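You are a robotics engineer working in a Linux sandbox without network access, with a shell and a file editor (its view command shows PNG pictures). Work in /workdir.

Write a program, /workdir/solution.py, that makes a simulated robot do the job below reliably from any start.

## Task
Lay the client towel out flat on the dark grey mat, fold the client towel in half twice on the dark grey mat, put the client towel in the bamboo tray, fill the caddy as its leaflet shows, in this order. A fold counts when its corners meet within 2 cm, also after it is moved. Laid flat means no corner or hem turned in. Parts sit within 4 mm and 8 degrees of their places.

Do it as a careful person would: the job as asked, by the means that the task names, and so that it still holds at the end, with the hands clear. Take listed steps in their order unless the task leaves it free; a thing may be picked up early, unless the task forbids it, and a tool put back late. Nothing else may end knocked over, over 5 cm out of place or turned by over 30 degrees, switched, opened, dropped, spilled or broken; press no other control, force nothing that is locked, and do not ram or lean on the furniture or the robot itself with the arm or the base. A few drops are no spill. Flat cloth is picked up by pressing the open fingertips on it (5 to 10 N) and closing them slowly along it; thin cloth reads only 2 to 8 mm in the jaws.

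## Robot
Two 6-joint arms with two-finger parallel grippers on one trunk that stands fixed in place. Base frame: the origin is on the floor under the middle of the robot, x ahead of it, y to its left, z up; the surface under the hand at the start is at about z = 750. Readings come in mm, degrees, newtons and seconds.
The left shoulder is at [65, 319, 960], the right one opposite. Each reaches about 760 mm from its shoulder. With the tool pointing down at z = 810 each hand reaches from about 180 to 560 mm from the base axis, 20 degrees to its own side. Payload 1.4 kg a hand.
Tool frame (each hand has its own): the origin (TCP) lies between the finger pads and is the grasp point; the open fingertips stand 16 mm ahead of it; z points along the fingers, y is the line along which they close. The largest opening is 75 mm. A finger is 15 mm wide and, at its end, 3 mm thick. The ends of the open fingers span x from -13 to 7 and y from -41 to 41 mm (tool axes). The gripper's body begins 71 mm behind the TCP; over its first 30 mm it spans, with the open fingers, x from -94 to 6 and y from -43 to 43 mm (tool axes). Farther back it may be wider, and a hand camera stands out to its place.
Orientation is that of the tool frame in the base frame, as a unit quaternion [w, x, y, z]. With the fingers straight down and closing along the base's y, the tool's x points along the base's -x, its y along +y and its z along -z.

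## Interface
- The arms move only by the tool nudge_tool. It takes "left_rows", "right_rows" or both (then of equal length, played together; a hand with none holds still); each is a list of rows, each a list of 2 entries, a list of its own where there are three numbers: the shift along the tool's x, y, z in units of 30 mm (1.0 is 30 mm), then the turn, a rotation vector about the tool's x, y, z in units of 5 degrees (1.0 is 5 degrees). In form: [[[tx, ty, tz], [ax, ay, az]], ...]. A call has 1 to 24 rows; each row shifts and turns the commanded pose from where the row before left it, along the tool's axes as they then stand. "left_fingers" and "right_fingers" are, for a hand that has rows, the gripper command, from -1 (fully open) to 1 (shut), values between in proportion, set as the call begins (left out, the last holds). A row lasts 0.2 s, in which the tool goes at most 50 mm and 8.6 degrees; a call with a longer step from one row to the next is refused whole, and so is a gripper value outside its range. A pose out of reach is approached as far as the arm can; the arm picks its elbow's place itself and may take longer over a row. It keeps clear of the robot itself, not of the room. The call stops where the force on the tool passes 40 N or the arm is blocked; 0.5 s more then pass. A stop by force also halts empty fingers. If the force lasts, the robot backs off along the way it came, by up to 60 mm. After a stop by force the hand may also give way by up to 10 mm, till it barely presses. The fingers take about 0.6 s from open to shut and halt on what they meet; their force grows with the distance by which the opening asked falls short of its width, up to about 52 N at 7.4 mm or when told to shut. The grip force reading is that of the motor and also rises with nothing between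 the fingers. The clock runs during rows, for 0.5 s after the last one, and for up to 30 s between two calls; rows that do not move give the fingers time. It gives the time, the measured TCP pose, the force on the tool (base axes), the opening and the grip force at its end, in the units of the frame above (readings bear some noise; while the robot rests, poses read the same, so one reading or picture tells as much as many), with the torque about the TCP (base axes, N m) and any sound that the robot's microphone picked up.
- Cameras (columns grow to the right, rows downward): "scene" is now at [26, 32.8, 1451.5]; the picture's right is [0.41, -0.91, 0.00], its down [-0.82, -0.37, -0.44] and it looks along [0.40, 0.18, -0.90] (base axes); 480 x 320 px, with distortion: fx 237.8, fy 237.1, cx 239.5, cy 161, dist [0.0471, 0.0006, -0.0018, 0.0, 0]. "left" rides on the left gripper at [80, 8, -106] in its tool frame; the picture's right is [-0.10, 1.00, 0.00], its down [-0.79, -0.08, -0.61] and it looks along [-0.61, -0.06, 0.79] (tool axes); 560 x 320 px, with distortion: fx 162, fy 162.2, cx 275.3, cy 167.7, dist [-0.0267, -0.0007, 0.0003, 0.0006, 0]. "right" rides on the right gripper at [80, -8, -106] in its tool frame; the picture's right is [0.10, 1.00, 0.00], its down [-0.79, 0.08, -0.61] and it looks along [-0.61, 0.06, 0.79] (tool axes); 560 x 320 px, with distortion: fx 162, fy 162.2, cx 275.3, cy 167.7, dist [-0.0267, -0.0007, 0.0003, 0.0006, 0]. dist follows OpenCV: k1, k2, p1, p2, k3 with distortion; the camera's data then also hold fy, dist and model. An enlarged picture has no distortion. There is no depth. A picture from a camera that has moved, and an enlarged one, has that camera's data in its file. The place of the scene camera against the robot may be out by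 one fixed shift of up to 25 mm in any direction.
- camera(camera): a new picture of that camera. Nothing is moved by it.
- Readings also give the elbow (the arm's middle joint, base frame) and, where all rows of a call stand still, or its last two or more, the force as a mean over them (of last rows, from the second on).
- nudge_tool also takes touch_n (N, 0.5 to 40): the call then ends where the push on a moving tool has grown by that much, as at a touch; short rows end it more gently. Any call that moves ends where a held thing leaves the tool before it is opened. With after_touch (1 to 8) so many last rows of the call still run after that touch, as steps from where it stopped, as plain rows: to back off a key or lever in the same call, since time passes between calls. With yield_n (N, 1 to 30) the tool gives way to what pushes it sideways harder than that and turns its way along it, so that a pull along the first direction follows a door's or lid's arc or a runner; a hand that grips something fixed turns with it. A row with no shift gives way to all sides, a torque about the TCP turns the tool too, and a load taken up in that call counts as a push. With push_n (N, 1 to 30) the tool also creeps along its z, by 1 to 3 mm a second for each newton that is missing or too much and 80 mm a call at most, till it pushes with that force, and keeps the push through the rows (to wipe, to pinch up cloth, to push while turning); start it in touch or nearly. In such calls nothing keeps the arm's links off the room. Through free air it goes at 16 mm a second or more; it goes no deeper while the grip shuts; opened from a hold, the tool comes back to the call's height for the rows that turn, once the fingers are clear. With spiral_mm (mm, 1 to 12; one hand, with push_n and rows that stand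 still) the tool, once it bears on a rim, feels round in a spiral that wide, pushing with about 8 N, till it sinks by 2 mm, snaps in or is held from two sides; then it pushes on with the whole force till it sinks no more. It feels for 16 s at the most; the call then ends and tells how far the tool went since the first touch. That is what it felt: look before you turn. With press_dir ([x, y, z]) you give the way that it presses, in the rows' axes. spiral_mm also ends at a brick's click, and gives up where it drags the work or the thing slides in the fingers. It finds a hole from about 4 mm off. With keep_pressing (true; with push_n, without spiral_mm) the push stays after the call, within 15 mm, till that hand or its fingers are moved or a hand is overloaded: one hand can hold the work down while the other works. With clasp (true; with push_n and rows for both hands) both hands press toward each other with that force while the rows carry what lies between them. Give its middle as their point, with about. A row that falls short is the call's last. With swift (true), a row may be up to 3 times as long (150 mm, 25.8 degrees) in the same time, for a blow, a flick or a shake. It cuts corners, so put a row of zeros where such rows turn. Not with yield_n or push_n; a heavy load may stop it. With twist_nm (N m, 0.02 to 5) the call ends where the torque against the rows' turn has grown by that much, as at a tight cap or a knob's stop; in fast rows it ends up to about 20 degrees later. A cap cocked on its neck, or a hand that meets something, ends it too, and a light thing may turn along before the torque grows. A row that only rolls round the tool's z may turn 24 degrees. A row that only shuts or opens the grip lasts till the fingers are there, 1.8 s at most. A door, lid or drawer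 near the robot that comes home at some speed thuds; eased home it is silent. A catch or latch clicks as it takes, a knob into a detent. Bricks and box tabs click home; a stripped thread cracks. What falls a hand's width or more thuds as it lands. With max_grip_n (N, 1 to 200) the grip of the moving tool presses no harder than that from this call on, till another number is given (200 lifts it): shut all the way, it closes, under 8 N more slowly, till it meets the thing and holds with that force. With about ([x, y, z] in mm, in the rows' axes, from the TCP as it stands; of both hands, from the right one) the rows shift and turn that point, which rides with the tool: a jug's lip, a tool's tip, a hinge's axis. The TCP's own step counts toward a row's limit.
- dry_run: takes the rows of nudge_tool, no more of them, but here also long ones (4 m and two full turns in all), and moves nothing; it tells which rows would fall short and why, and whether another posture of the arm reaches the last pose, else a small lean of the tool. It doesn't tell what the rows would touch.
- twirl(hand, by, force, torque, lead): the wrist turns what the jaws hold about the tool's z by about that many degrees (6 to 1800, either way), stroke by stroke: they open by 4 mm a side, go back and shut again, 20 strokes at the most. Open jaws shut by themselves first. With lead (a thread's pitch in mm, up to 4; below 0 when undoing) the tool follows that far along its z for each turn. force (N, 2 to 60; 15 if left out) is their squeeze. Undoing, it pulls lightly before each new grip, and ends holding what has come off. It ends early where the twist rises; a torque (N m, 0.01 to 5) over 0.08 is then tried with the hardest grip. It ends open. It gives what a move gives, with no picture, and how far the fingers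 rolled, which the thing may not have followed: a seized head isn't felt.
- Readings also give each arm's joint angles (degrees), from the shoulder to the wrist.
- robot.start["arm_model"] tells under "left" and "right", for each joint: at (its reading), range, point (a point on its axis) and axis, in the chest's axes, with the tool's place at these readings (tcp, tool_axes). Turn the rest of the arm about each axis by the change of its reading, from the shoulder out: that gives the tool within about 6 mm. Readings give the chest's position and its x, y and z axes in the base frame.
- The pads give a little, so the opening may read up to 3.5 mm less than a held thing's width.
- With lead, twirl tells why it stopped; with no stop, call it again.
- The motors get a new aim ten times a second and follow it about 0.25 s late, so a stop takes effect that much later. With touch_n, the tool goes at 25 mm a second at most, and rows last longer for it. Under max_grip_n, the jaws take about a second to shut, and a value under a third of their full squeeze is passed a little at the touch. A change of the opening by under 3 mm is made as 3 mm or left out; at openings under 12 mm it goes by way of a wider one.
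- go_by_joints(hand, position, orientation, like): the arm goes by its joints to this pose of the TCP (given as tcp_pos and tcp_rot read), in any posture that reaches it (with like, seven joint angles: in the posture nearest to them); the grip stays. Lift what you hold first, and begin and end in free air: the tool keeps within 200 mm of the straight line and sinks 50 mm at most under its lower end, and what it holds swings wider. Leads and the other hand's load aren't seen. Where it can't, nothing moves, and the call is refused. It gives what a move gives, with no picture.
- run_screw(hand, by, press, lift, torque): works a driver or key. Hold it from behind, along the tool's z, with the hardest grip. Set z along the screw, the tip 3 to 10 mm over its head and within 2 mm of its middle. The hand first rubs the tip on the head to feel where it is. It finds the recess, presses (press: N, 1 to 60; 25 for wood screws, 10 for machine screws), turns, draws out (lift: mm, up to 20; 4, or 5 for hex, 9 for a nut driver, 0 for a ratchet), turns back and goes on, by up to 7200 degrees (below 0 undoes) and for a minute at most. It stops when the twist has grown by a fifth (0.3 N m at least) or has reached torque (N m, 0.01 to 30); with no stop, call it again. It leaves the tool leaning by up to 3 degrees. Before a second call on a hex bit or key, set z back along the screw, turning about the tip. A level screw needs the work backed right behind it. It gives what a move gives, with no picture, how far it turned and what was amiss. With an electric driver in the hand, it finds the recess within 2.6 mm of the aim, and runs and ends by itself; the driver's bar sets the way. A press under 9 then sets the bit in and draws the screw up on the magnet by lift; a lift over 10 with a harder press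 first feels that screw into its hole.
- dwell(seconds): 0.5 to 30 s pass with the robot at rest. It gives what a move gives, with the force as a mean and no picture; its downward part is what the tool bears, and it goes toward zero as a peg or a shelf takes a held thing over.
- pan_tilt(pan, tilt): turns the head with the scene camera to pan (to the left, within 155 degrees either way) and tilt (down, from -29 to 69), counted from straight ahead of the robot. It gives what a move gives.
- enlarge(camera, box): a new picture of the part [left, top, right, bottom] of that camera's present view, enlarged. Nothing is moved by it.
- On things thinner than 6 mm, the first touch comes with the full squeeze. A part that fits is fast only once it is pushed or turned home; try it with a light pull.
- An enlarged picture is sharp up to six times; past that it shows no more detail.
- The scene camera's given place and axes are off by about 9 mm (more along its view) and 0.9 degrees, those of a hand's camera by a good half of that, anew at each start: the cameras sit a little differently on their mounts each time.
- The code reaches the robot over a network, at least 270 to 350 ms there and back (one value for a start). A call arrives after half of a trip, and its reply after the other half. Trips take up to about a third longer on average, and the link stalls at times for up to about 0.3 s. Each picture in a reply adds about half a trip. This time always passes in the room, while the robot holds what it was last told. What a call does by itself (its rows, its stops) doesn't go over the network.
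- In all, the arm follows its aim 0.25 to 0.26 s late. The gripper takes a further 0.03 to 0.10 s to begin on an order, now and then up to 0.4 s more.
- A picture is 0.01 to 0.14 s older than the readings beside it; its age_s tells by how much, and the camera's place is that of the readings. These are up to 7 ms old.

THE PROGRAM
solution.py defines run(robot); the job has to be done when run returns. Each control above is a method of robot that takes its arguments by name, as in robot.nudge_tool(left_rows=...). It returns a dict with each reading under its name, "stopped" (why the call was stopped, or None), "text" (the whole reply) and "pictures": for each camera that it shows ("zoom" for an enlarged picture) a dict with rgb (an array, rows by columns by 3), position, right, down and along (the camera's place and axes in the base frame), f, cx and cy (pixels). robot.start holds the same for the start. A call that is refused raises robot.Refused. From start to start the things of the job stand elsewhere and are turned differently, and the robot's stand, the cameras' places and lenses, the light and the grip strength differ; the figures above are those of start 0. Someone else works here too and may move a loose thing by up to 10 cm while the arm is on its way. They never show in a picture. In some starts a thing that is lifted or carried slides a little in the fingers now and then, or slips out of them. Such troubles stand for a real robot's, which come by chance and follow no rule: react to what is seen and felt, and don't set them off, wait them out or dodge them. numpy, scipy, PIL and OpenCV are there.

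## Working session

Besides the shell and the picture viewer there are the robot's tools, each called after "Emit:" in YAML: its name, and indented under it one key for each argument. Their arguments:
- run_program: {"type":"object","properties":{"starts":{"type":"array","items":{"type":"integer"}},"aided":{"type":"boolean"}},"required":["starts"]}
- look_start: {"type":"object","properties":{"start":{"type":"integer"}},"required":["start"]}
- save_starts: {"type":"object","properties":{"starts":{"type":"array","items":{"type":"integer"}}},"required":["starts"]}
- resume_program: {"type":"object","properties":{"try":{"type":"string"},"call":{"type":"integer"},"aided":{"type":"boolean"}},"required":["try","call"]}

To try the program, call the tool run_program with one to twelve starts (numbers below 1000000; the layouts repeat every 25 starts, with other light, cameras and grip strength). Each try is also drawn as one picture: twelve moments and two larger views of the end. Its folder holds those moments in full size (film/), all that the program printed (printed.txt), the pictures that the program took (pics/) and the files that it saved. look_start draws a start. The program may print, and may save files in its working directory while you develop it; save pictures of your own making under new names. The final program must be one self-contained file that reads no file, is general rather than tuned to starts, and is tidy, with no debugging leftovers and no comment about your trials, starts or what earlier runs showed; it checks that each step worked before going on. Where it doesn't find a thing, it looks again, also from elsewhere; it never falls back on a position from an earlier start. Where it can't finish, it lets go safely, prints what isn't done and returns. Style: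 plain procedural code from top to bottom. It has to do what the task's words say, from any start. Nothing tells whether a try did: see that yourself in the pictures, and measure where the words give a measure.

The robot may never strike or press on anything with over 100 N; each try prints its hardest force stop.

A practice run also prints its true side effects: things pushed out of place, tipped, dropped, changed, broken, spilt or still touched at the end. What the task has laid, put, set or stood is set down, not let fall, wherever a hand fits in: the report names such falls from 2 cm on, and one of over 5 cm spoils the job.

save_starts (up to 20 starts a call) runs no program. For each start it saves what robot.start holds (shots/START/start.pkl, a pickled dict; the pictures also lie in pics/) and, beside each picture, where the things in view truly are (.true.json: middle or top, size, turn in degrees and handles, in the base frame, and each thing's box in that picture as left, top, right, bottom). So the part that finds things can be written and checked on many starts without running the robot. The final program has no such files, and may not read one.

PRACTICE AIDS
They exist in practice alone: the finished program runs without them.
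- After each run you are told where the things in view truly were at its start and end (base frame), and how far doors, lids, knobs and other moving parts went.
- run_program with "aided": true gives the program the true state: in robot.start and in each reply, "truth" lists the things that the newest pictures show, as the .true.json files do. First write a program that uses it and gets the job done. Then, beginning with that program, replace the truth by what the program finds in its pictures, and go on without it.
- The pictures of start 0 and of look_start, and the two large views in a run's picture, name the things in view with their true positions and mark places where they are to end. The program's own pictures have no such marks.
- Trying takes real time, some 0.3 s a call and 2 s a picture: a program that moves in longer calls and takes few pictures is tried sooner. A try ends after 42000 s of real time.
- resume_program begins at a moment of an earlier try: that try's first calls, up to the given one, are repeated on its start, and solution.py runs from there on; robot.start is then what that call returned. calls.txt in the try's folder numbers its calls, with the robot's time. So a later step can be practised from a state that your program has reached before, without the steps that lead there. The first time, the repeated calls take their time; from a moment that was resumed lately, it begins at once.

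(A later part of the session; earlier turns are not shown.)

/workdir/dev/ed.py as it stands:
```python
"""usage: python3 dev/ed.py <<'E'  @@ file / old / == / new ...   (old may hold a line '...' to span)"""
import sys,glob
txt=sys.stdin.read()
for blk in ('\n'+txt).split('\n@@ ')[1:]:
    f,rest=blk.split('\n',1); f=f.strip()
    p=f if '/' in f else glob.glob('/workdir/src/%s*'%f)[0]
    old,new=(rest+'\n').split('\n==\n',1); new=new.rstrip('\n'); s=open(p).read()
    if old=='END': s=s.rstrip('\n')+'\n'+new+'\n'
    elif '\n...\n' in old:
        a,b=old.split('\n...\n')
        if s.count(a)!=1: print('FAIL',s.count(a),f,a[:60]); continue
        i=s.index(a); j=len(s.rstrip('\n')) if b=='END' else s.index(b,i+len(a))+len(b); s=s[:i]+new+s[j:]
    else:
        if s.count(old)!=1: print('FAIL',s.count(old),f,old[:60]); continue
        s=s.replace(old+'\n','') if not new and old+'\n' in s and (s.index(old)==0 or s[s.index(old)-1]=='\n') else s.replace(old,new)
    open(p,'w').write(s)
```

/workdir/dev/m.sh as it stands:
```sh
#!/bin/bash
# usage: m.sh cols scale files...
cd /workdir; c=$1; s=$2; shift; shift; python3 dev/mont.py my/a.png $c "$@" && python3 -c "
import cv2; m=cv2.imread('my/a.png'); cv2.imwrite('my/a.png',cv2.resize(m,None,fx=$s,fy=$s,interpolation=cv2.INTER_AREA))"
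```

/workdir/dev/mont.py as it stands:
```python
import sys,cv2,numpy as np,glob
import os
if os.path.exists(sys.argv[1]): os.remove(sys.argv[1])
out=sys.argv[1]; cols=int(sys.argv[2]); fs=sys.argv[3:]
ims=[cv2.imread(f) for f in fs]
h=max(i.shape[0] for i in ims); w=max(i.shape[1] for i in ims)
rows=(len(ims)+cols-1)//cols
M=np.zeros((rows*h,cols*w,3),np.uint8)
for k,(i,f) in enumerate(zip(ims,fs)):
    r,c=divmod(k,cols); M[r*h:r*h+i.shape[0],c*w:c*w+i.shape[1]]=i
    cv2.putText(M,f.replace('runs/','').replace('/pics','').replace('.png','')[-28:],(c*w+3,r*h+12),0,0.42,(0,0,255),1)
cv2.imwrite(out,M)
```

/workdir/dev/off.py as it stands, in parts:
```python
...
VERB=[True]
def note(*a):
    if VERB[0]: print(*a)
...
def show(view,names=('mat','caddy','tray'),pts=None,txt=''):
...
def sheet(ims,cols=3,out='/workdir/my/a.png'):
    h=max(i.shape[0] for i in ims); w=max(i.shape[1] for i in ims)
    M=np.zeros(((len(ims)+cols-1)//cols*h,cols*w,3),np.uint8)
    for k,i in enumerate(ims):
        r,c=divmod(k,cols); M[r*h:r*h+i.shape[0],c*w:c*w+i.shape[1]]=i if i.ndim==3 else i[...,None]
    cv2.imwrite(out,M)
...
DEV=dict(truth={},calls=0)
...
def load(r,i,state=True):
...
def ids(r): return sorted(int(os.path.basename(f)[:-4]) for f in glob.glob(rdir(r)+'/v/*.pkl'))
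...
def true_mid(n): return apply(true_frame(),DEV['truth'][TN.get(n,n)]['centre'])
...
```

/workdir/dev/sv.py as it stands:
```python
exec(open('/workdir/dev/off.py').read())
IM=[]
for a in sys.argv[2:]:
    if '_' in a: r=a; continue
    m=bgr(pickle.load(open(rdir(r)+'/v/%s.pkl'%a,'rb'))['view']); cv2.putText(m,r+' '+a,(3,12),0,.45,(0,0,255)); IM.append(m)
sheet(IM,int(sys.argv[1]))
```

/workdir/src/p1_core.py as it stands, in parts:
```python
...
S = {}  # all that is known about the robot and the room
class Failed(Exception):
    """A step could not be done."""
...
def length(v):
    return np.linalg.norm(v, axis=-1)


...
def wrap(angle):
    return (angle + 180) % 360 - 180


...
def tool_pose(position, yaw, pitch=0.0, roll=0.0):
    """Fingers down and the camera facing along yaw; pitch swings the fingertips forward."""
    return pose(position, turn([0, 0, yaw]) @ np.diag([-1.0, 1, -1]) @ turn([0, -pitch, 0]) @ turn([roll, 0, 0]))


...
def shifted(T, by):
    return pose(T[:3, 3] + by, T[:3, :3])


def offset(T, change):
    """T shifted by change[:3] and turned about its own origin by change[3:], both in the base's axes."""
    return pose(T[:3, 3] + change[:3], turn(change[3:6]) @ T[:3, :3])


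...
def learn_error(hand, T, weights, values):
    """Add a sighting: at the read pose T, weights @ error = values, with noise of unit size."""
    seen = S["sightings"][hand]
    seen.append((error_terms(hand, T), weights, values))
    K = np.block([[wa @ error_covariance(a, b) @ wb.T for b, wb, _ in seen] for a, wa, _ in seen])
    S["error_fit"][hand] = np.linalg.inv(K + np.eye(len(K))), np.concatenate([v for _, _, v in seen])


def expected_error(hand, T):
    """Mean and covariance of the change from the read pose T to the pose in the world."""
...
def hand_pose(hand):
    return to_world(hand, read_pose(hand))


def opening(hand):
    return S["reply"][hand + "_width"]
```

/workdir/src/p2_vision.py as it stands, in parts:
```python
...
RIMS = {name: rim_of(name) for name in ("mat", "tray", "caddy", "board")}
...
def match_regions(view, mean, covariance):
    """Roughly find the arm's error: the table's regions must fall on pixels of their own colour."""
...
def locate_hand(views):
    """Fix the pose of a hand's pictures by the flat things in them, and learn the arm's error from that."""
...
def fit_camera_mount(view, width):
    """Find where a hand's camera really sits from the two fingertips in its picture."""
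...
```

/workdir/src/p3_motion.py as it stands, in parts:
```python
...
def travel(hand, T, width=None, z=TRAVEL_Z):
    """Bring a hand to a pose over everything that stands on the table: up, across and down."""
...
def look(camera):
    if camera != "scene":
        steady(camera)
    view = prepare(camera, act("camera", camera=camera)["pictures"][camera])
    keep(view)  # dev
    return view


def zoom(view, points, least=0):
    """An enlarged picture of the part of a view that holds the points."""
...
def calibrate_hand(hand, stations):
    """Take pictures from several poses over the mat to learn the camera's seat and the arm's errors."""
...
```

View /workdir/my/a.png

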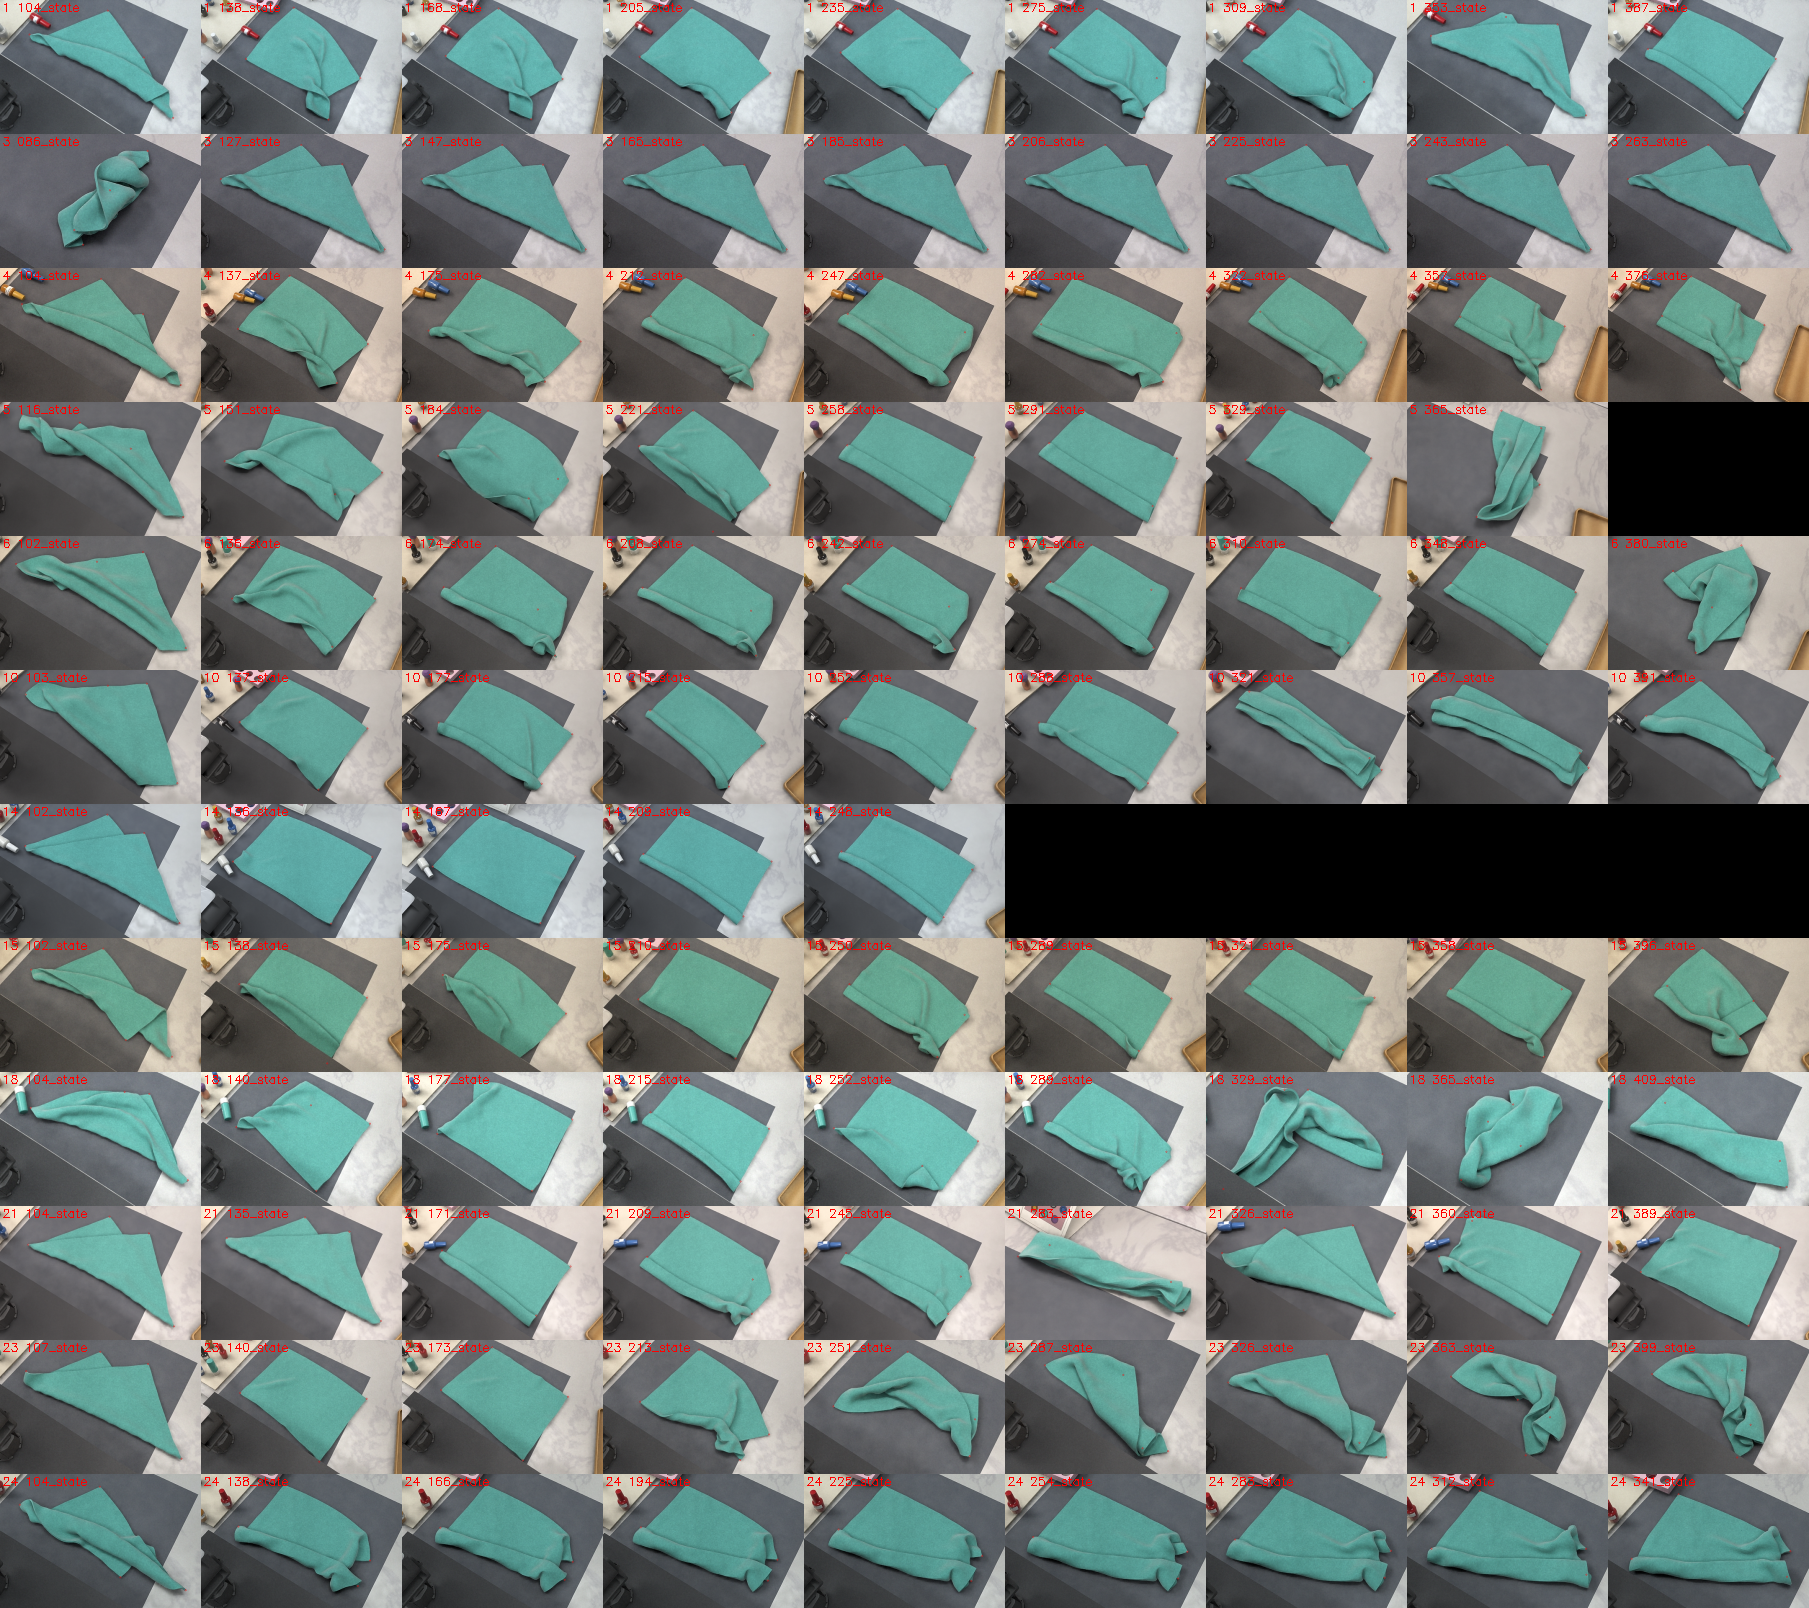

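```bash
cd /workdir && F=""; for s in 1 4 6 24; do F="$F $(ls runs/028_start$s/s_*sheet.png | head -1)"; done; for s in 1 4 6 24; do F="$F $(ls runs/028_start$s/s_*state.png | sed -n 2p)"; done; dev/m.sh 4 0.8 $F; for s in 1 4 6 24 14 21; do grep -h "TOWEL sheet" runs/028_start$s/log.txt | head -1 | cut -c1-100; done; for d in runs/028_*; do grep -h "pinch" $d/log.txt | awk -v d=${d#*start} '$NF<1.0 {print d, $0}' | sed 's/  */ /g; s/\[ /[/g' | head -3; done
```

```text
88|179s TOWEL sheet [[557, -57, 1012], [552, 261, 785], [542, 428, 1016], [565, 83, 866]] open 0.24 
89|169s TOWEL sheet [[594, -75, 1004], [591, 253, 807], [578, 419, 1019], [596, 96, 845]] open 0.21 
87|169s TOWEL sheet [[636, -55, 999], [569, 235, 808], [595, 401, 1021], [622, 148, 817]] open 0.26 
88|170s TOWEL sheet [[620, -60, 996], [583, 278, 830], [574, 441, 1030], [526, 144, 877]] open 0.23 
87|175s TOWEL sheet [[600, -61, 1006], [577, 251, 797], [567, 429, 1017], [574, 121, 830]] open 0.19
89|180s TOWEL sheet [[582, -55, 1022], [572, 254, 791], [568, 422, 1008], [613, 111, 801]] open 0.21
1 156|331s pinch left [500.4 365.8 766. ] [23.5 0. 0. ] [2.7 0.1 2.6] [2.3 0.7 0.6] shut [2.7 0.7 1. ] w 0.0
1 223|488s pinch left [490.3 336.1 766. ] [30.4 0. 0. ] [-0.5 1. 15.2] [-0. 0.9 14.1] shut [0.7 2. 3.3] w 0.0
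14 155|325s pinch left [504.8 449. 766. ] [46.1 0. 0. ] [-2.8 -0.3 12.1] [1. 1.1 13.7] shut [-0.5 0.9 5.1] w 0.0
15 308|670s pinch left [498.1 340.3 766. ] [39.6 0. 0. ] [1. -1.2 2.7] [0.8 -1.3 1.5] shut [1.8 -1.7 1.7] w 0.0
18 351|752s pinch right [351.9 109. 765.8] [50.8 6.3 7.8] [0.9 1.4 19. ] [1.5 1.8 9.8] shut [2.4 2.5 3. ] w 0.0
21 123|248s pinch left [274.4 409.7 766. ] [112.4 0. 0. ] [-0.2 -1. 2.4] [-0.3 -1.2 1.5] shut [1.3 0.2 1.8] w 0.0
21 377|810s pinch left [408.3 445.3 766. ] [57.5 0. 0. ] [1.3 0.5 5. ] [1.3 0.3 4.3] shut [6.5 -5.2 4. ] w 0.0
23 161|326s pinch left [512.8 382.2 766. ] [-7.3 0. 0. ] [1.2 1. 4.2] [0.7 1.2 2.1] shut [-0.5 -4.1 2.4] w 0.0
24 154|308s pinch left [238.1 453.2 766. ] [81.7 0. 0. ] [2.2 -1. 15.8] [4.4 0. 13.7] shut [2. 1.3 12.8] w 0.0
24 182|367s pinch left [230.9 443.5 766. ] [-21.6 0. 0. ] [-0.9 0.1 -11.1] [-2.1 0.8 -15.3] shut [-0.7 2.9 -15.2] w 0.0
24 212|430s pinch left [238.4 445. 765.8] [-42.1 -7.4 6.7] [-1.1 1.2 -11.3] [-1.6 2.6 -15.4] shut [-1.6 3.6 -14.9] w 0.0
3 75|127s pinch left [514.5 212.9 766. ] [-59.4 0. 0. ] [-0. 1.2 8.7] [-0.1 1.1 6.6] shut [-4. 0.9 5.3] w 0.0
3 137|264s pinch right [460.4 128.8 763.1] [-3.9 34.9 -2.4] [0.2 -1.5 23.2] [0. -2. 21.9] shut [0.4 -6.6 21. ] w 0.0
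3 155|297s pinch right [459.7 129.3 763.1] [-3.9 34.9 -2.4] [0.5 -1.2 22.9] [1.3 -0.4 20.3] shut [1.1 -5. 19.5] w 0.0
4 366|768s pinch right [229.3 8.4 765. ] [54.8 -11.5 -16.3] [-0.3 0.9 44.1] [-0.3 1. 44. ] shut [0.1 3. 16.9] w 0.0
5 279|598s pinch left [436.6 384.7 766. ] [1.2 0. 0. ] [-1.8 -0.8 6.3] [-2. -0.6 5.2] shut [-0.8 -3.9 5.6] w 0.0
```

View /workdir/my/a.png

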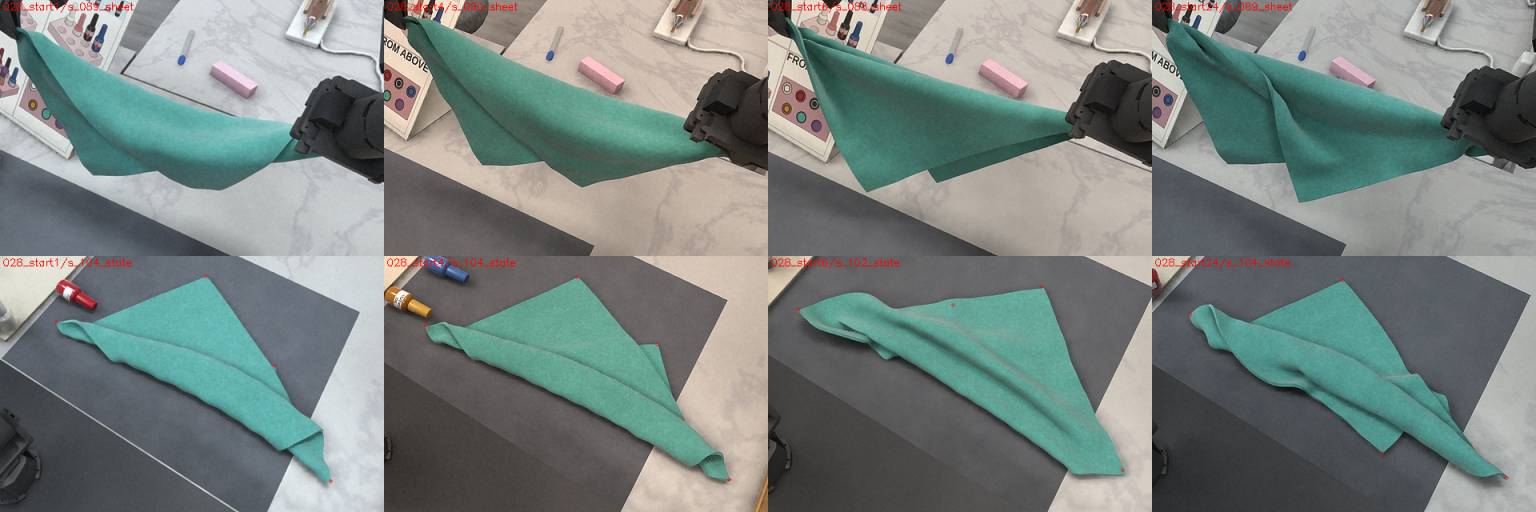

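```bash
cd /workdir && f() { awk -F'|' "(\$1>=$2 && \$1<=$3)" runs/028_start$1/log.txt | grep "$4" | sed 's/  */ /g; s/\[ /[/g' | cut -c1-210; }; f 3 20 160 "right\|reject"; echo; f 24 10 215 "left\|reject"
```

```text
32|51s mount right 75.0 [-21. -6.3 28.1 -3.6 -0. 6.4] 223.1
37|56s mount right 75.0 [4.8 2.9 -4.6 0.2 0. -0.3] 1.0
41|63s mount right 75.0 [-12.9 -4.8 22.4 -0. 0. 0.2] 5.5
41|63s locate right [0. 0. 0. 0. 0. 0.] [-34.9 40.8 77.1 -4.7 1. -2.8] [-25.3 43.5 13.8 -1.3 -2.9 -2.9] {'mat': 72, 'tray': 46, 'caddy': 24} 10
41|63s locate right [-24.8 43.4 14.6 -0.3 -2.4 -3. ] [0. 0. 0. 0. 0. 0.] [-9.9 -2. 0.6 0.5 -0.4 -0.7] {'mat': 69, 'tray': 0, 'caddy': 0} 7
41|63s locate right [-34.4 42.3 15.6 -0. -1.5 -3.7] [0. 0. 0. 0. 0. 0.] [2.5 -2.3 -2.2 -0.7 -0.4 0.1] {'mat': 8, 'tray': 0, 'caddy': 19} 1
41|63s rejected
103|194s locate right [-30.5 42. 12.4 -1.2 -3.7 -2.8] [0. 0. 0. 0. 0. 0.] [1. 0.4 0.2 0.1 -0.1 0.3] {'mat': 28, 'caddy': 0} 0
103|194s rejected
108|205s pinch right [248.7 79.8 765.9] [46.2 -3.5 -3.6] [-1.5 -1.4 18.9] [-2. -1.5 17.7] shut [2. -4.5 16.5] w 3.6
127|243s plan right -132.37 [-3.9 34.9 -2.4] [-56.3 0. 0. ]
130|251s locate right [-31.1 46. 19. 1.2 -2.8 -3.7] [-5.2 -12.8 4.4 3.5 -0.2 -0.5] [-0.5 -11.3 3.2 2. 0.5 -2.3] {'mat': 73, 'caddy': 0} 40
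137|264s pinch right [460.4 128.8 763.1] [-3.9 34.9 -2.4] [0.2 -1.5 23.2] [0. -2. 21.9] shut [0.4 -6.6 21. ] w 0.0
137|264s TROUBLE the right hand has no hold on the towel None 7
147|279s plan right -132.36 [-3.9 34.9 -2.4] [-66.2 -2. 4.6]
151|288s locate right [-31.7 34.8 22.8 3.1 -2.4 -5.9] [0. 0. 0. 0. 0. 0.] [-0.5 -0.4 -2.5 0.3 0.1 0. ] {'mat': 71, 'caddy': 0} 6
155|297s pinch right [459.7 129.3 763.1] [-3.9 34.9 -2.4] [0.5 -1.2 22.9] [1.3 -0.4 20.3] shut [1.1 -5. 19.5] w 0.0
155|297s TROUBLE the right hand has no hold on the towel None 7

12|18s mount left 74.9 [-1.5 4.2 4.3 0. 0. -0.1] 0.3
17|25s mount left 74.9 [-1.6 4.1 5. -0.1 0. 0. ] 0.4
20|28s mount left 74.9 [-1.5 4.1 4.4 -0. 0. 0. ] 0.3
23|33s mount left 74.9 [-0.6 4.4 3.6 0.1 0. -0.2] 0.4
27|41s mount left 74.9 [-1.2 4.1 4.1 0. 0. -0.1] 0.3
27|41s locate left [0. 0. 0. 0. 0. 0.] [3.2 42.6 24.2 -2.9 2.5 -3.5] [21.4 -4. -11.7 2.5 -1.9 4.1] {'mat': 30, 'tray': 50, 'caddy': 100} 4
27|41s locate left [11. 3.2 -9.8 3.1 -0.6 4. ] [2.7 56.9 10.2 -6.4 2.8 -3.3] [-8.4 36.8 10.2 -1.4 -0.4 0. ] {'mat': 39, 'tray': 0, 'caddy': 244} 48
27|41s locate left [27.1 19.9 -10.6 1.5 -1.8 4.2] [0. 0. 0. 0. 0. 0.] [-0.9 -1.2 -3.5 0.1 0.7 0.1] {'mat': 62, 'tray': 21, 'caddy': 30} 2
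27|41s locate left [20. 10.1 -12.5 1.7 -1.9 3.9] [0. 0. 0. 0. 0. 0.] [2.6 3.6 -1.4 -0.4 0.5 -0.6] {'mat': 62, 'tray': 0, 'caddy': 11} 5
27|41s locate left [28.1 9.7 -17.4 1. -1.2 3.7] [0. 0. 0. 0. 0. 0.] [1.4 4.9 0.8 0.3 -0.8 -0.2] {'mat': 68, 'tray': 0, 'caddy': 11} 6
63|103s locate left [29.5 15.6 -19.2 0.8 -1.4 4. ] [0. 0. 0. 0. 0. 0.] [4.3 5. -1. 0.6 -0.4 -0.4] {'mat': 86, 'caddy': 1} 12
70|121s pinch left [453.9 203.9 766. ] [-24.1 0. 0. ] [2. -0.5 -8.3] [1.2 -0.4 -14.1] shut [-1.6 -3.1 -14.5] w 7.3
104|198s plan left 117.69 [19.2 0. 0. ] [126.9 0. 0. ]
113|222s locate left [25.9 21. -16.7 1.4 -1.8 3.7] [0. 0. 0. 0. 0. 0.] [0.4 -1.9 0.5 0.3 -0.4 0.5] {'mat': 70, 'caddy': 50} 8
119|235s pinch left [439.9 308.2 766. ] [19.2 0. 0. ] [1. 1. -11.8] [0.6 0.4 -15.9] shut [1. -6.2 -16.2] w 2.6
138|273s plan left 34.42 [81.7 0. 0. ] [116.1 0. 0. ]
148|296s locate left [17.1 14.7 -11.6 2.3 -2. 3.3] [0. 0. 0. 0. 0. 0.] [1.3 2.7 -1.6 -0.3 0.5 0.2] {'mat': 17, 'caddy': 35} 2
154|308s pinch left [238.1 453.2 766. ] [81.7 0. 0. ] [2.2 -1. 15.8] [4.4 0. 13.7] shut [2. 1.3 12.8] w 0.0
154|308s TROUBLE the left hand has no hold on the towel None 7
166|326s plan left -23.79 [-21.6 0. 0. ] [-45.4 0. 0. ]
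177|356s locate left [19.4 10. -13.5 1.8 -1.8 3.1] [0. 0. 0. 0. 0. 0.] [1.8 -7.4 -0. -0.1 -0.1 -0.4] {'mat': 12, 'caddy': 51} 12
182|367s pinch left [230.9 443.5 766. ] [-21.6 0. 0. ] [-0.9 0.1 -11.1] [-2.1 0.8 -15.3] shut [-0.7 2.9 -15.2] w 0.0
182|367s TROUBLE the left hand has no hold on the towel None 7
194|388s plan left -24.11 [-42.1 -7.4 6.7] [-66.2 0. 0. ]
207|418s locate left [20. 1.2 -14.3 1.4 -1.9 2.8] [0. 0. 0. 0. 0. 0.] [1.9 -2.6 0.9 -0. -0.9 -0.2] {'mat': 0, 'caddy': 110} 21
212|430s pinch left [238.4 445. 765.8] [-42.1 -7.4 6.7] [-1.1 1.2 -11.3] [-1.6 2.6 -15.4] shut [-1.6 3.6 -14.9] w 0.0
212|430s TROUBLE the left hand has no hold on the towel None 7
```

```bash
cd /workdir && grep -h "mount" runs/02[248]_*/log.txt | awk '{print $3, $NF}' | sort | awk '{a[$1]=a[$1]" "$2} END{for(k in a) print k, a[k]}' | cut -c1-700; for d in runs/02[48]_*; do echo -n "${d#*/} "; grep "locate" $d/log.txt | head -8 | sed "s/.*{'mat': \([0-9]*\), 'tray': \([0-9]*\), 'caddy': \([0-9]*\)} \([0-9]*\)/\1,\2,\3(\4)/" | tr '\n' ' '; echo; done; ls runs/028_start24/v | sort -n | head -24 | tr '\n' ' '; python3 dev/sv.py 4 28_24 11 16 19 22 28_3 31 36 40 41
```

```text
left  0.1 0.1 0.1 0.1 0.1 0.1 0.1 0.1 0.1 0.1 0.2 0.2 0.2 0.2 0.2 0.2 0.3 0.3 0.3 0.3 0.3 0.3 0.3 0.3 0.3 0.4 0.4 0.4 0.4 0.4 0.4 0.4 0.4 0.5 0.5 0.5 0.6 0.6 0.6 0.6 0.6 0.6 0.7 0.7 0.7 0.7 0.7 0.7 0.7 0.7 0.7 0.8 0.8 0.8 0.8 0.8 0.8 0.9 0.9 0.9 0.9 0.9 0.9 1.0 1.0 1.0 1.0 1.0 1.1 1.1 1.1 1.1 1.1 1.2 1.2 1.2 1.2 1.2 1.2 1.2 1.2 1.3 1.3 1.3 1.3 1.3 1.3 1.4 1.6 1.6 1.6 1.8 1.8 1.9 1.9 12.3 12.6 14.6 2.2 2.5 2.5 36.2 40.1 41.7 56.7 6.2 6.8 646.1 732.6 74.9
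right  0.1 0.1 0.1 0.2 0.2 0.2 0.2 0.3 0.3 0.3 0.4 0.4 0.5 0.5 0.5 0.6 0.6 0.6 0.6 0.7 1.0 1.0 1.0 1.1 1.2 1.3 1.3 1.4 1.5 1.6 101.8 128.7 160.2 188.4 2.0 2.2 2.2 2.5 222.4 223.1 227.8 245.8 284.7 286.5 323.4 340.5 350.9 359.4 495.5 5.5 674.8 8.7 887.5 995.7
024_start11 102,63,202(1) 59,0,192(0) 89,20,102(3) 115,0,0(1) 116,10,0(3) 113,37,103(0) 98,38,60(6) 89,14,28(1) 
024_start12 93,43,185(1) 47,0,217(2) 79,27,151(2) 79,0,0(1) 95,14,0(2) 93,70,160(1) 119,45,83(17) 85,0,29(1) 
024_start16 81,69,160(2) 56,0,240(1) 65,35,222(4) 84,4,89(2) 85,19,0(3) 104,48,21(1) 83,45,0(1) 79,27,2(7) 
024_start20 135,28,213(3) 47,0,210(1) 92,18,161(0) 122,0,0(0) 119,1,0(2) 150,47,14(5) 128,25,0(2) 81,0,0(0) 
024_start7 57,46,214(1) 54,0,212(2) 77,26,151(4) 66,0,0(0) 82,15,0(1) 78,65,147(2) 67,53,61(10) 65,0,43(0) 
024_start9 79,44,80(1) 48,0,116(4) 76,21,109(3) 97,27,0(1) 94,43,14(3) 84,69,111(1) 67,47,14(6) 67,0,20(2) 
028_start1 91,37,123(3) 46,0,215(1) 63,32,221(1) 96,7,60(2) 92,22,28(2) 101,71,28(3) 75,52,2(6) 77,27,11(2) 
028_start10 72,59,185(3) 51,0,239(1) 65,31,150(2) 92,0,41(1) 100,12,11(1) 110,53,120(0) 91,56,46(3) 84,0,29(3) 
028_start14 84,63,241(1) 31,0,207(1) 63,5,85(1) 80,0,0(0) 89,6,10(1) 75,60,111(0) 72,45,71(5) 56,17,35(2) 
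028_start15 81,60,208(4) 53,0,172(2) 50,26,165(3) 88,0,0(0) 106,9,0(4) 112,40,99(2) 99,55,70(6) 91,12,22(6) 
028_start18 86,63,166(0) 54,0,185(2) 69,27,114(1) 35,0,0(0) 66,10,0(1) 63,69,74(1) 77,59,12(2) 73,10,19(2) 
028_start21 74,46,123(0) 47,0,173(1) 72,26,160(2) 84,1,2(1) 100,8,11(2) 104,64,0(2) 92,63,0(13) 93,13,0(2) 
028_start23 75,36,215(1) 45,0,194(0) 65,30,67(3) 101,11,0(1) 99,17,0(1) 98,64,56(1) 86,53,13(11) 80,0,12(1) 
028_start24 30,50,100(4) 39,0,244(48) 62,21,30(2) 62,0,11(5) 68,0,11(6) 100,54,144(5) 61,62,94(6) 89,25,52(1) 
028_start3 111,32,240(1) 51,0,209(1) 65,36,110(1) 86,0,0(1) 101,21,0(2) 72,46,24(10) 69,0,0(7) 8,0,19(1) 
028_start4 118,28,190(2) 45,0,201(0) 92,26,159(1) 101,0,0(0) 100,5,0(2) 54,68,35(4) 72,50,21(8) 80,0,19(4) 
028_start5 49,46,204(3) 47,0,179(1) 77,17,26(7) 75,17,0(2) 96,15,0(3) 85,70,78(1) 76,69,57(3) 59,39,26(1) 
028_start6 68,72,222(4) 49,0,217(2) 78,21,115(1) 92,9,0(1) 108,11,0(2) 92,52,15(3) 83,77,0(6) 84,27,0(2) 
6.pkl 7.pkl 8.pkl 9.pkl 11.pkl 12.pkl 16.pkl 17.pkl 19.pkl 20.pkl 22.pkl 23.pkl 26.pkl 27.pkl 30.pkl 31.pkl 35.pkl 36.pkl 39.pkl 40.pkl 42.pkl 44.pkl 45.pkl 56.pkl 
```

View /workdir/my/a.png

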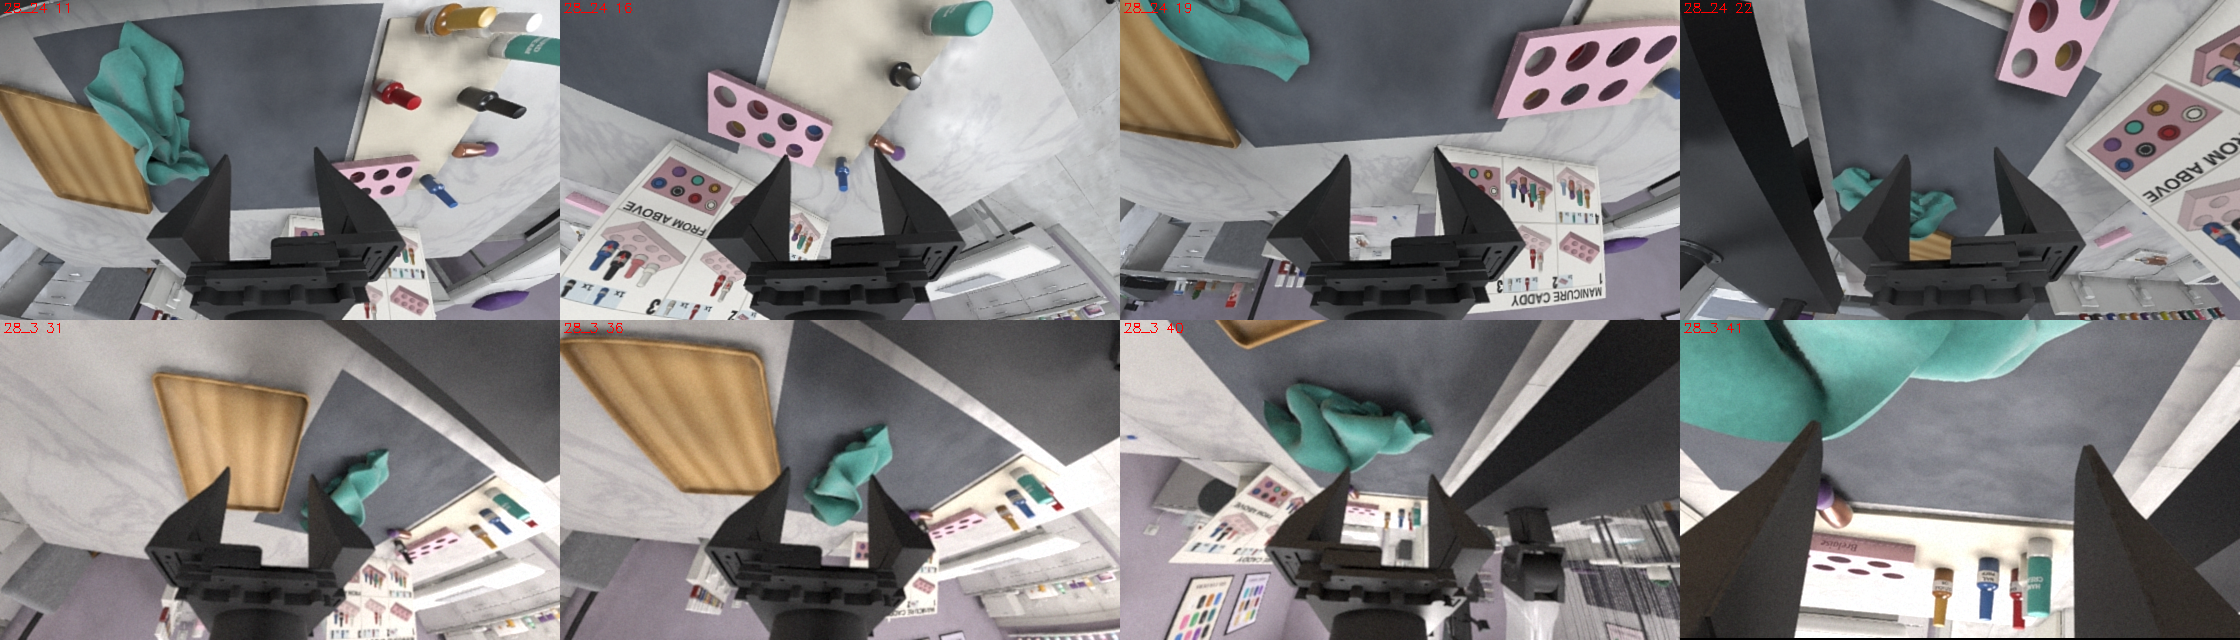

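```bash
cd /workdir && cat > dev/e11.py <<'E'
exec(open('/workdir/dev/off.py').read())
VERB[0]=False
for d in sorted(glob.glob('runs/02[48]_*')):
    r=d[5:8].lstrip('0')+'_'+d.split('start')[1]
    v=load(r,ids(r)[4]); t=DEV['truth']
    print(r,'caddy',S['caddy'][:2]-true_mid('manicure caddy')[:2], round(wrap(2*(S['caddy'][2]-S['mat'][2]-t['manicure caddy'].get('turn',t['manicure caddy'].get('yaw',0))))/2,1),'tray',S['tray'][:2]-true_mid('bamboo tray')[:2], S['mat'])
v=load('28_24',11); print(t['manicure caddy'])
S['mount']['left']=offset(S['given_mount']['left'],np.array([-1.5,4.1,4.4,0,0,0]))
IM=[]
VERB[0]=True
for i in (7,8):
    IM.append(show(load('28_24',i,False)))
for i in (11,16):
    S['sightings']['left']=[]
    v=load('28_24',i,False); locate_hand([v]); IM.append(show(v))
sheet(IM,2)
E
python3 dev/e11.py; head -2 runs/028_start24/log.txt
```

```text
24_11 caddy [-0.7 -0.2] 0.4 tray [ 0.9 -1. ] [387. 286.  -1.]
24_12 caddy [-1.4 -0.5] -0.1 tray [1.2 1.3] [390. 247.  -1.]
24_16 caddy [-0.7 -0.1] 0.4 tray [ 2.1 -0. ] [399. 256.  -1.]
24_20 caddy [-1.3 -0.4] 0.1 tray [0.7 1.1] [378. 235.   1.]
24_7 caddy [-0.7  0.1] -0.1 tray [-0.5  1.6] [366. 232.   1.]
24_9 caddy [-0.8  0.1] -0.3 tray [1.1 1.1] [393. 151.   0.]
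28_1 caddy [-0.9  0.2] 0.2 tray [-0.1  2.1] [354. 244.   1.]
28_10 caddy [-0.6  1. ] 0.4 tray [ 0.2 -2.5] [387. 265.  -1.]
28_14 caddy [-0.8 -0.3] 0.0 tray [ 0.6 -1.4] [381. 286.   1.]
28_15 caddy [-0.9  0.5] -0.1 tray [ 0.1 -0.5] [375. 223.   0.]
28_18 caddy [-0.7 -0.2] -0.3 tray [ 0.3 -1. ] [369. 247.   0.]
28_21 caddy [-0.5 -0.2] -0.1 tray [1.1 0.2] [378. 259.   1.]
28_23 caddy [-0.3  0.3] 0.5 tray [0.2 0.9] [384. 259.   0.]
28_24 caddy [-0.7 -0.6] -0.1 tray [0.2 0.8] [393. 292.   1.]
28_3 caddy [-0.9 -0.4] -0.2 tray [ 0.7 -1.5] [378. 307.  -1.]
28_4 caddy [-0.5 -0.4] 0.2 tray [0.8 1.5] [390. 277.   0.]
28_5 caddy [-0.5 -0.3] 0.5 tray [0.  1.6] [360. 244.   0.]
28_6 caddy [-0.6 -2.2] 0.4 tray [-0.2 -2.5] [408. 253.   0.]
{'name': 'manicure caddy', 'centre': [458.0, 583.0, 770.0], 'size': [184.0, 98.0, 24.0], 'yaw': -90.0, 'tilt': 0, 'foot_top_z': [758.0, 782.0]}
locate left [0. 0. 0. 0. 0. 0.] [ 3.1 42.8 24.1 -3.   2.4 -3.4] [ 21.3   7.8 -18.3   1.6  -3.    3. ] {'mat': 37, 'tray': 35, 'caddy': 81} 2
locate left [0. 0. 0. 0. 0. 0.] [  6.   37.6 -39.3  -5.9  -9.6  -7.4] [12.4 -0.3  2.4  0.3  0.8  2.9] {'mat': 41, 'tray': 0, 'caddy': 122} 2
6|11s survey [393. 292.   1.] [408. -14. -21.] [477.5 577.5  96. ] [39.9 90.3 73.7]
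9|11s scene [ 9.6 16.8 -5.3 -0.8  0.2  0.2 -5.1 -4.6 -0.1  5.5  8.1  0.9] {'mat': 136, 'caddy': 499, 'tray': 130}
```

View /workdir/my/a.png

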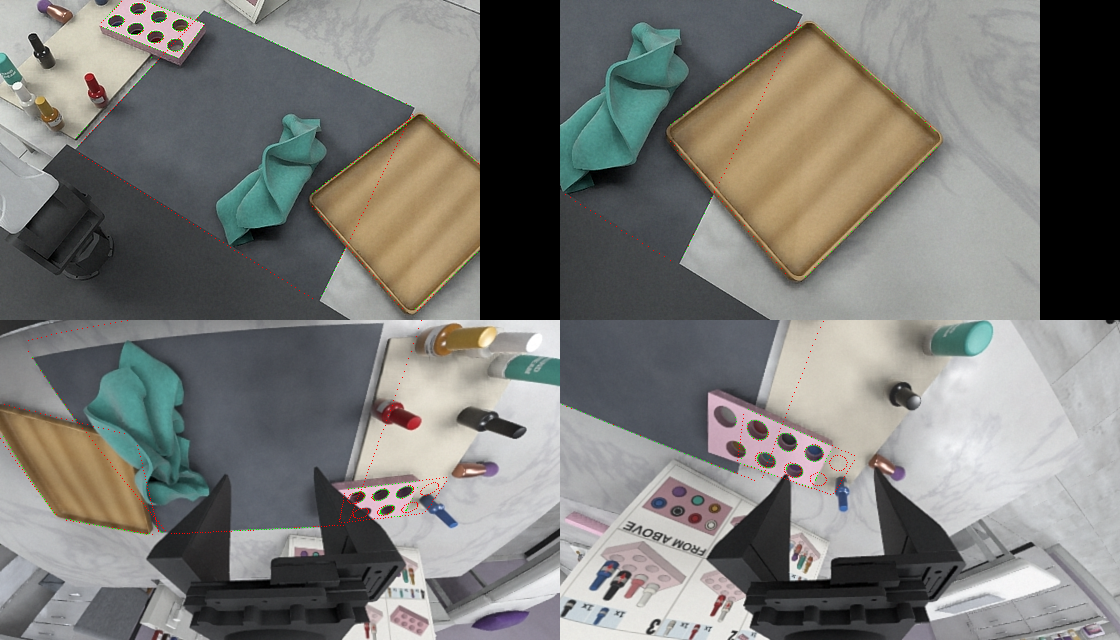

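```bash
cd /workdir && python3 dev/ed.py <<'E'
@@ p2
def fit_edges(views, setting, covariance, reaches, start=None):
==
def fit_edges(views, setting, covariance, reaches):
@@ p2
    state = np.zeros(len(spread)) if start is None else np.linalg.solve(spread, start)
==
    state = np.zeros(len(spread))
@@ p2
def locate_hand(views):
...
def fit_scene_camera(views):
==
def fit_hand(view):
    """Fit the arm's error to the flat things in a hand's picture: the number of edge points that fit, the error, its equations."""
    hand, reading = view["camera"], view["reading"]
    mean, covariance = expected_error(hand, reading)
    places, fits = {name: S[name] for name in RIMS if name in S["regions"]}, []
    starts = [(mean, (7, 5, 4, 3))]
    if np.trace(covariance[:3, :3]) > 200:
        rough = mean + match_regions(view, mean, covariance)
        starts += [(rough, (7, 5, 4, 3)), (rough, (14, 11, 8, 6, 4, 3))]
    for start, reaches in starts:
        change, (weights, values), counts = fit_edges(
            [view], lambda change: (offset(reading, start + change) @ S["mount"][hand], places), 4 * covariance, reaches)
        surprise = (start + change - mean) @ np.linalg.solve(covariance, start + change - mean)
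        fits.append((sum(counts.values()) * (surprise < 40), start + change, (weights, values + weights @ start)))
    note("locate", hand, mean, best_of(fits)[1] - mean, [int(fit[0]) for fit in fits], int(surprise))  # dev
    return best_of(fits)


def locate_hand(view):
    """Fix the pose of a hand's picture, and learn the arm's error from it. Gives the number of edge points that fit."""
    count, error, equations = fit_hand(view)
    if count >= 30:
        learn_error(view["camera"], view["reading"], *equations)
        view["pose"] = offset(view["reading"], error) @ S["mount"][view["camera"]]
    return count


def best_of(matches):
    return max(matches, key=lambda match: match[0], default=(0.0, None))


def fit_scene_camera(views):
@@ p6
def best_of(matches):
    return max(matches, key=lambda match: match[0], default=(0.0, None))


==

@@ p2
    return offset(mount, fit.x) if fit.cost < 12 else None
==
    return fit.x if fit.cost < 4 else None
@@ p3
    views, mounts = [], []
...
END
==
    views, changes = [], []
    for x, y, z, yaw, pitch in stations:
        travel(hand, tool_pose([x, y, z], yaw, pitch), width=75)
        views.append(look(hand))
        changes.append(fit_camera_mount(zoom(views[-1], hand_pose(hand)[:3, 3], least=170), opening(hand)))
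    changes = np.array([change for change in changes if change is not None])
    if len(changes) == 0:
        raise Failed("the %s hand's fingertips do not show" % hand)
    agreeing = max((changes[length(changes - change) < 3] for change in changes), key=len)
    S["mount"][hand] = offset(S["given_mount"][hand], np.median(agreeing, 0))
    views.sort(key=lambda view: -fit_hand(view)[0])
    if sum(locate_hand(view) for view in views) < 150:
        raise Failed("the %s hand could not be located" % hand)
@@ p9
    calibrate_hand("right", [(300, -20,
==
    calibrate_hand("right", [(330, -400, 930, 0, 0), (300, -20,
E
sed -i 's/locate_hand(\[\([a-z_]*\(([a-z"]*)\)\?\)\])/locate_hand(\1)/' src/p*.py; grep -n "locate_hand\|fit_edges(" src/p[3-9]*.py; sed -i 's/"""Find where a hand.s camera really sits from/"""Find how a hand'"'"'s camera sits off its given place from/' src/p2_vision.py
cat > dev/e12.py <<'E'
exec(open('/workdir/dev/off.py').read())
VERB[0]=False; rng=np.random.default_rng(1)
for d in sorted(glob.glob('runs/02[48]_*')):
    r=d[5:8].lstrip('0')+'_'+d.split('start')[1]; I=ids(r); out=[]; t0=time.time()
    for rep in range(2):
      load(r,I[20])
      sh=rng.normal(0,18,3)*[1,1,.3]*rep
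      for h,K in (('left',I[4:14:2]),('right',I[14:20:2])):
        S['sightings'][h]=[]
        views=[load(r,i,False) for i in K]
        for v in views: v['reading']=shifted(v['reading'],sh)
        views.sort(key=lambda view: -fit_hand(view)[0])
        out.append([int(locate_hand(v)) for v in views])
    print(r,*[sum(o) for o in out],min(out[0]),min(out[1]),sh.round(),int(time.time()-t0))
E
python3 dev/e12.py
```

```text
src/p3_motion.py:250:    S[name] = place + fit_edges([close], lambda change: (close["pose"], {name: place + change}),
src/p3_motion.py:267:    if sum(locate_hand(view) for view in views) < 150:
src/p5_towel.py:113:    locate_hand(look(hand))
src/p6_sight.py:134:    change = fit_edges([view], setting, np.diag(doubts) ** 2, [max(3, round(mm * scale)) for mm in (3.5, 2.5, 1.5, 1)])[0]
src/p6_sight.py:217:    locate_hand(view)
src/p7_parts.py:106:        change = change + fit_edges([view], lambda more: setting(change + more), np.diag([1.5, 1.5, 1.5, 1, 1, 1]) ** 2, reaches)[0]
src/p7_parts.py:135:    change, _, counts = fit_edges([view], setting, covariance, (14, 9, 6, 4, 3))
src/p7_parts.py:190:    locate_hand(view)
src/p7_parts.py:204:        locate_hand(view)
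src/p7_parts.py:237:        locate_hand(look("left"))
24_11 1070 586 1070 581 115 128 [-23.  16.   2.] 8
24_12 1036 685 1030 684 79 114 [5. 1. 3.] 6
24_16 1214 412 1212 402 105 109 [11.  1. -2.] 6
24_20 1146 445 1148 445 120 81 [-5. 23.  5.] 6
24_7 1003 583 1001 578 66 111 [-8.  4.  1.] 6
24_9 858 486 866 482 123 88 [37. 12.  4.] 6
28_1 1137 447 1139 446 142 115 [  2. -22.  -4.] 7
28_10 1108 596 1109 593 123 115 [ 2.  1. -3.] 6
28_14 967 581 973 533 80 103 [-15.  13.  -3.] 7
28_15 1037 593 1014 614 88 126 [ -0. -22.  -2.] 7
28_18 876 455 881 458 35 99 [-20.   4.  -3.] 6
28_21 924 430 916 429 88 106 [ 5. 22. -2.] 7
28_23 958 467 955 465 113 91 [16. -6. -8.] 8
28_24 737 687 734 618 105 170 [  3. -29.  -6.] 7
28_3 1062 539 1058 536 87 146 [-0.  8.  3.] 14
28_4 1065 608 1066 610 98 110 [ -5.  19. -12.] 13
28_5 842 563 842 558 89 124 [  6. -12.   5.] 7
28_6 1063 428 1068 433 103 112 [  7. -16.  -8.] 7
```

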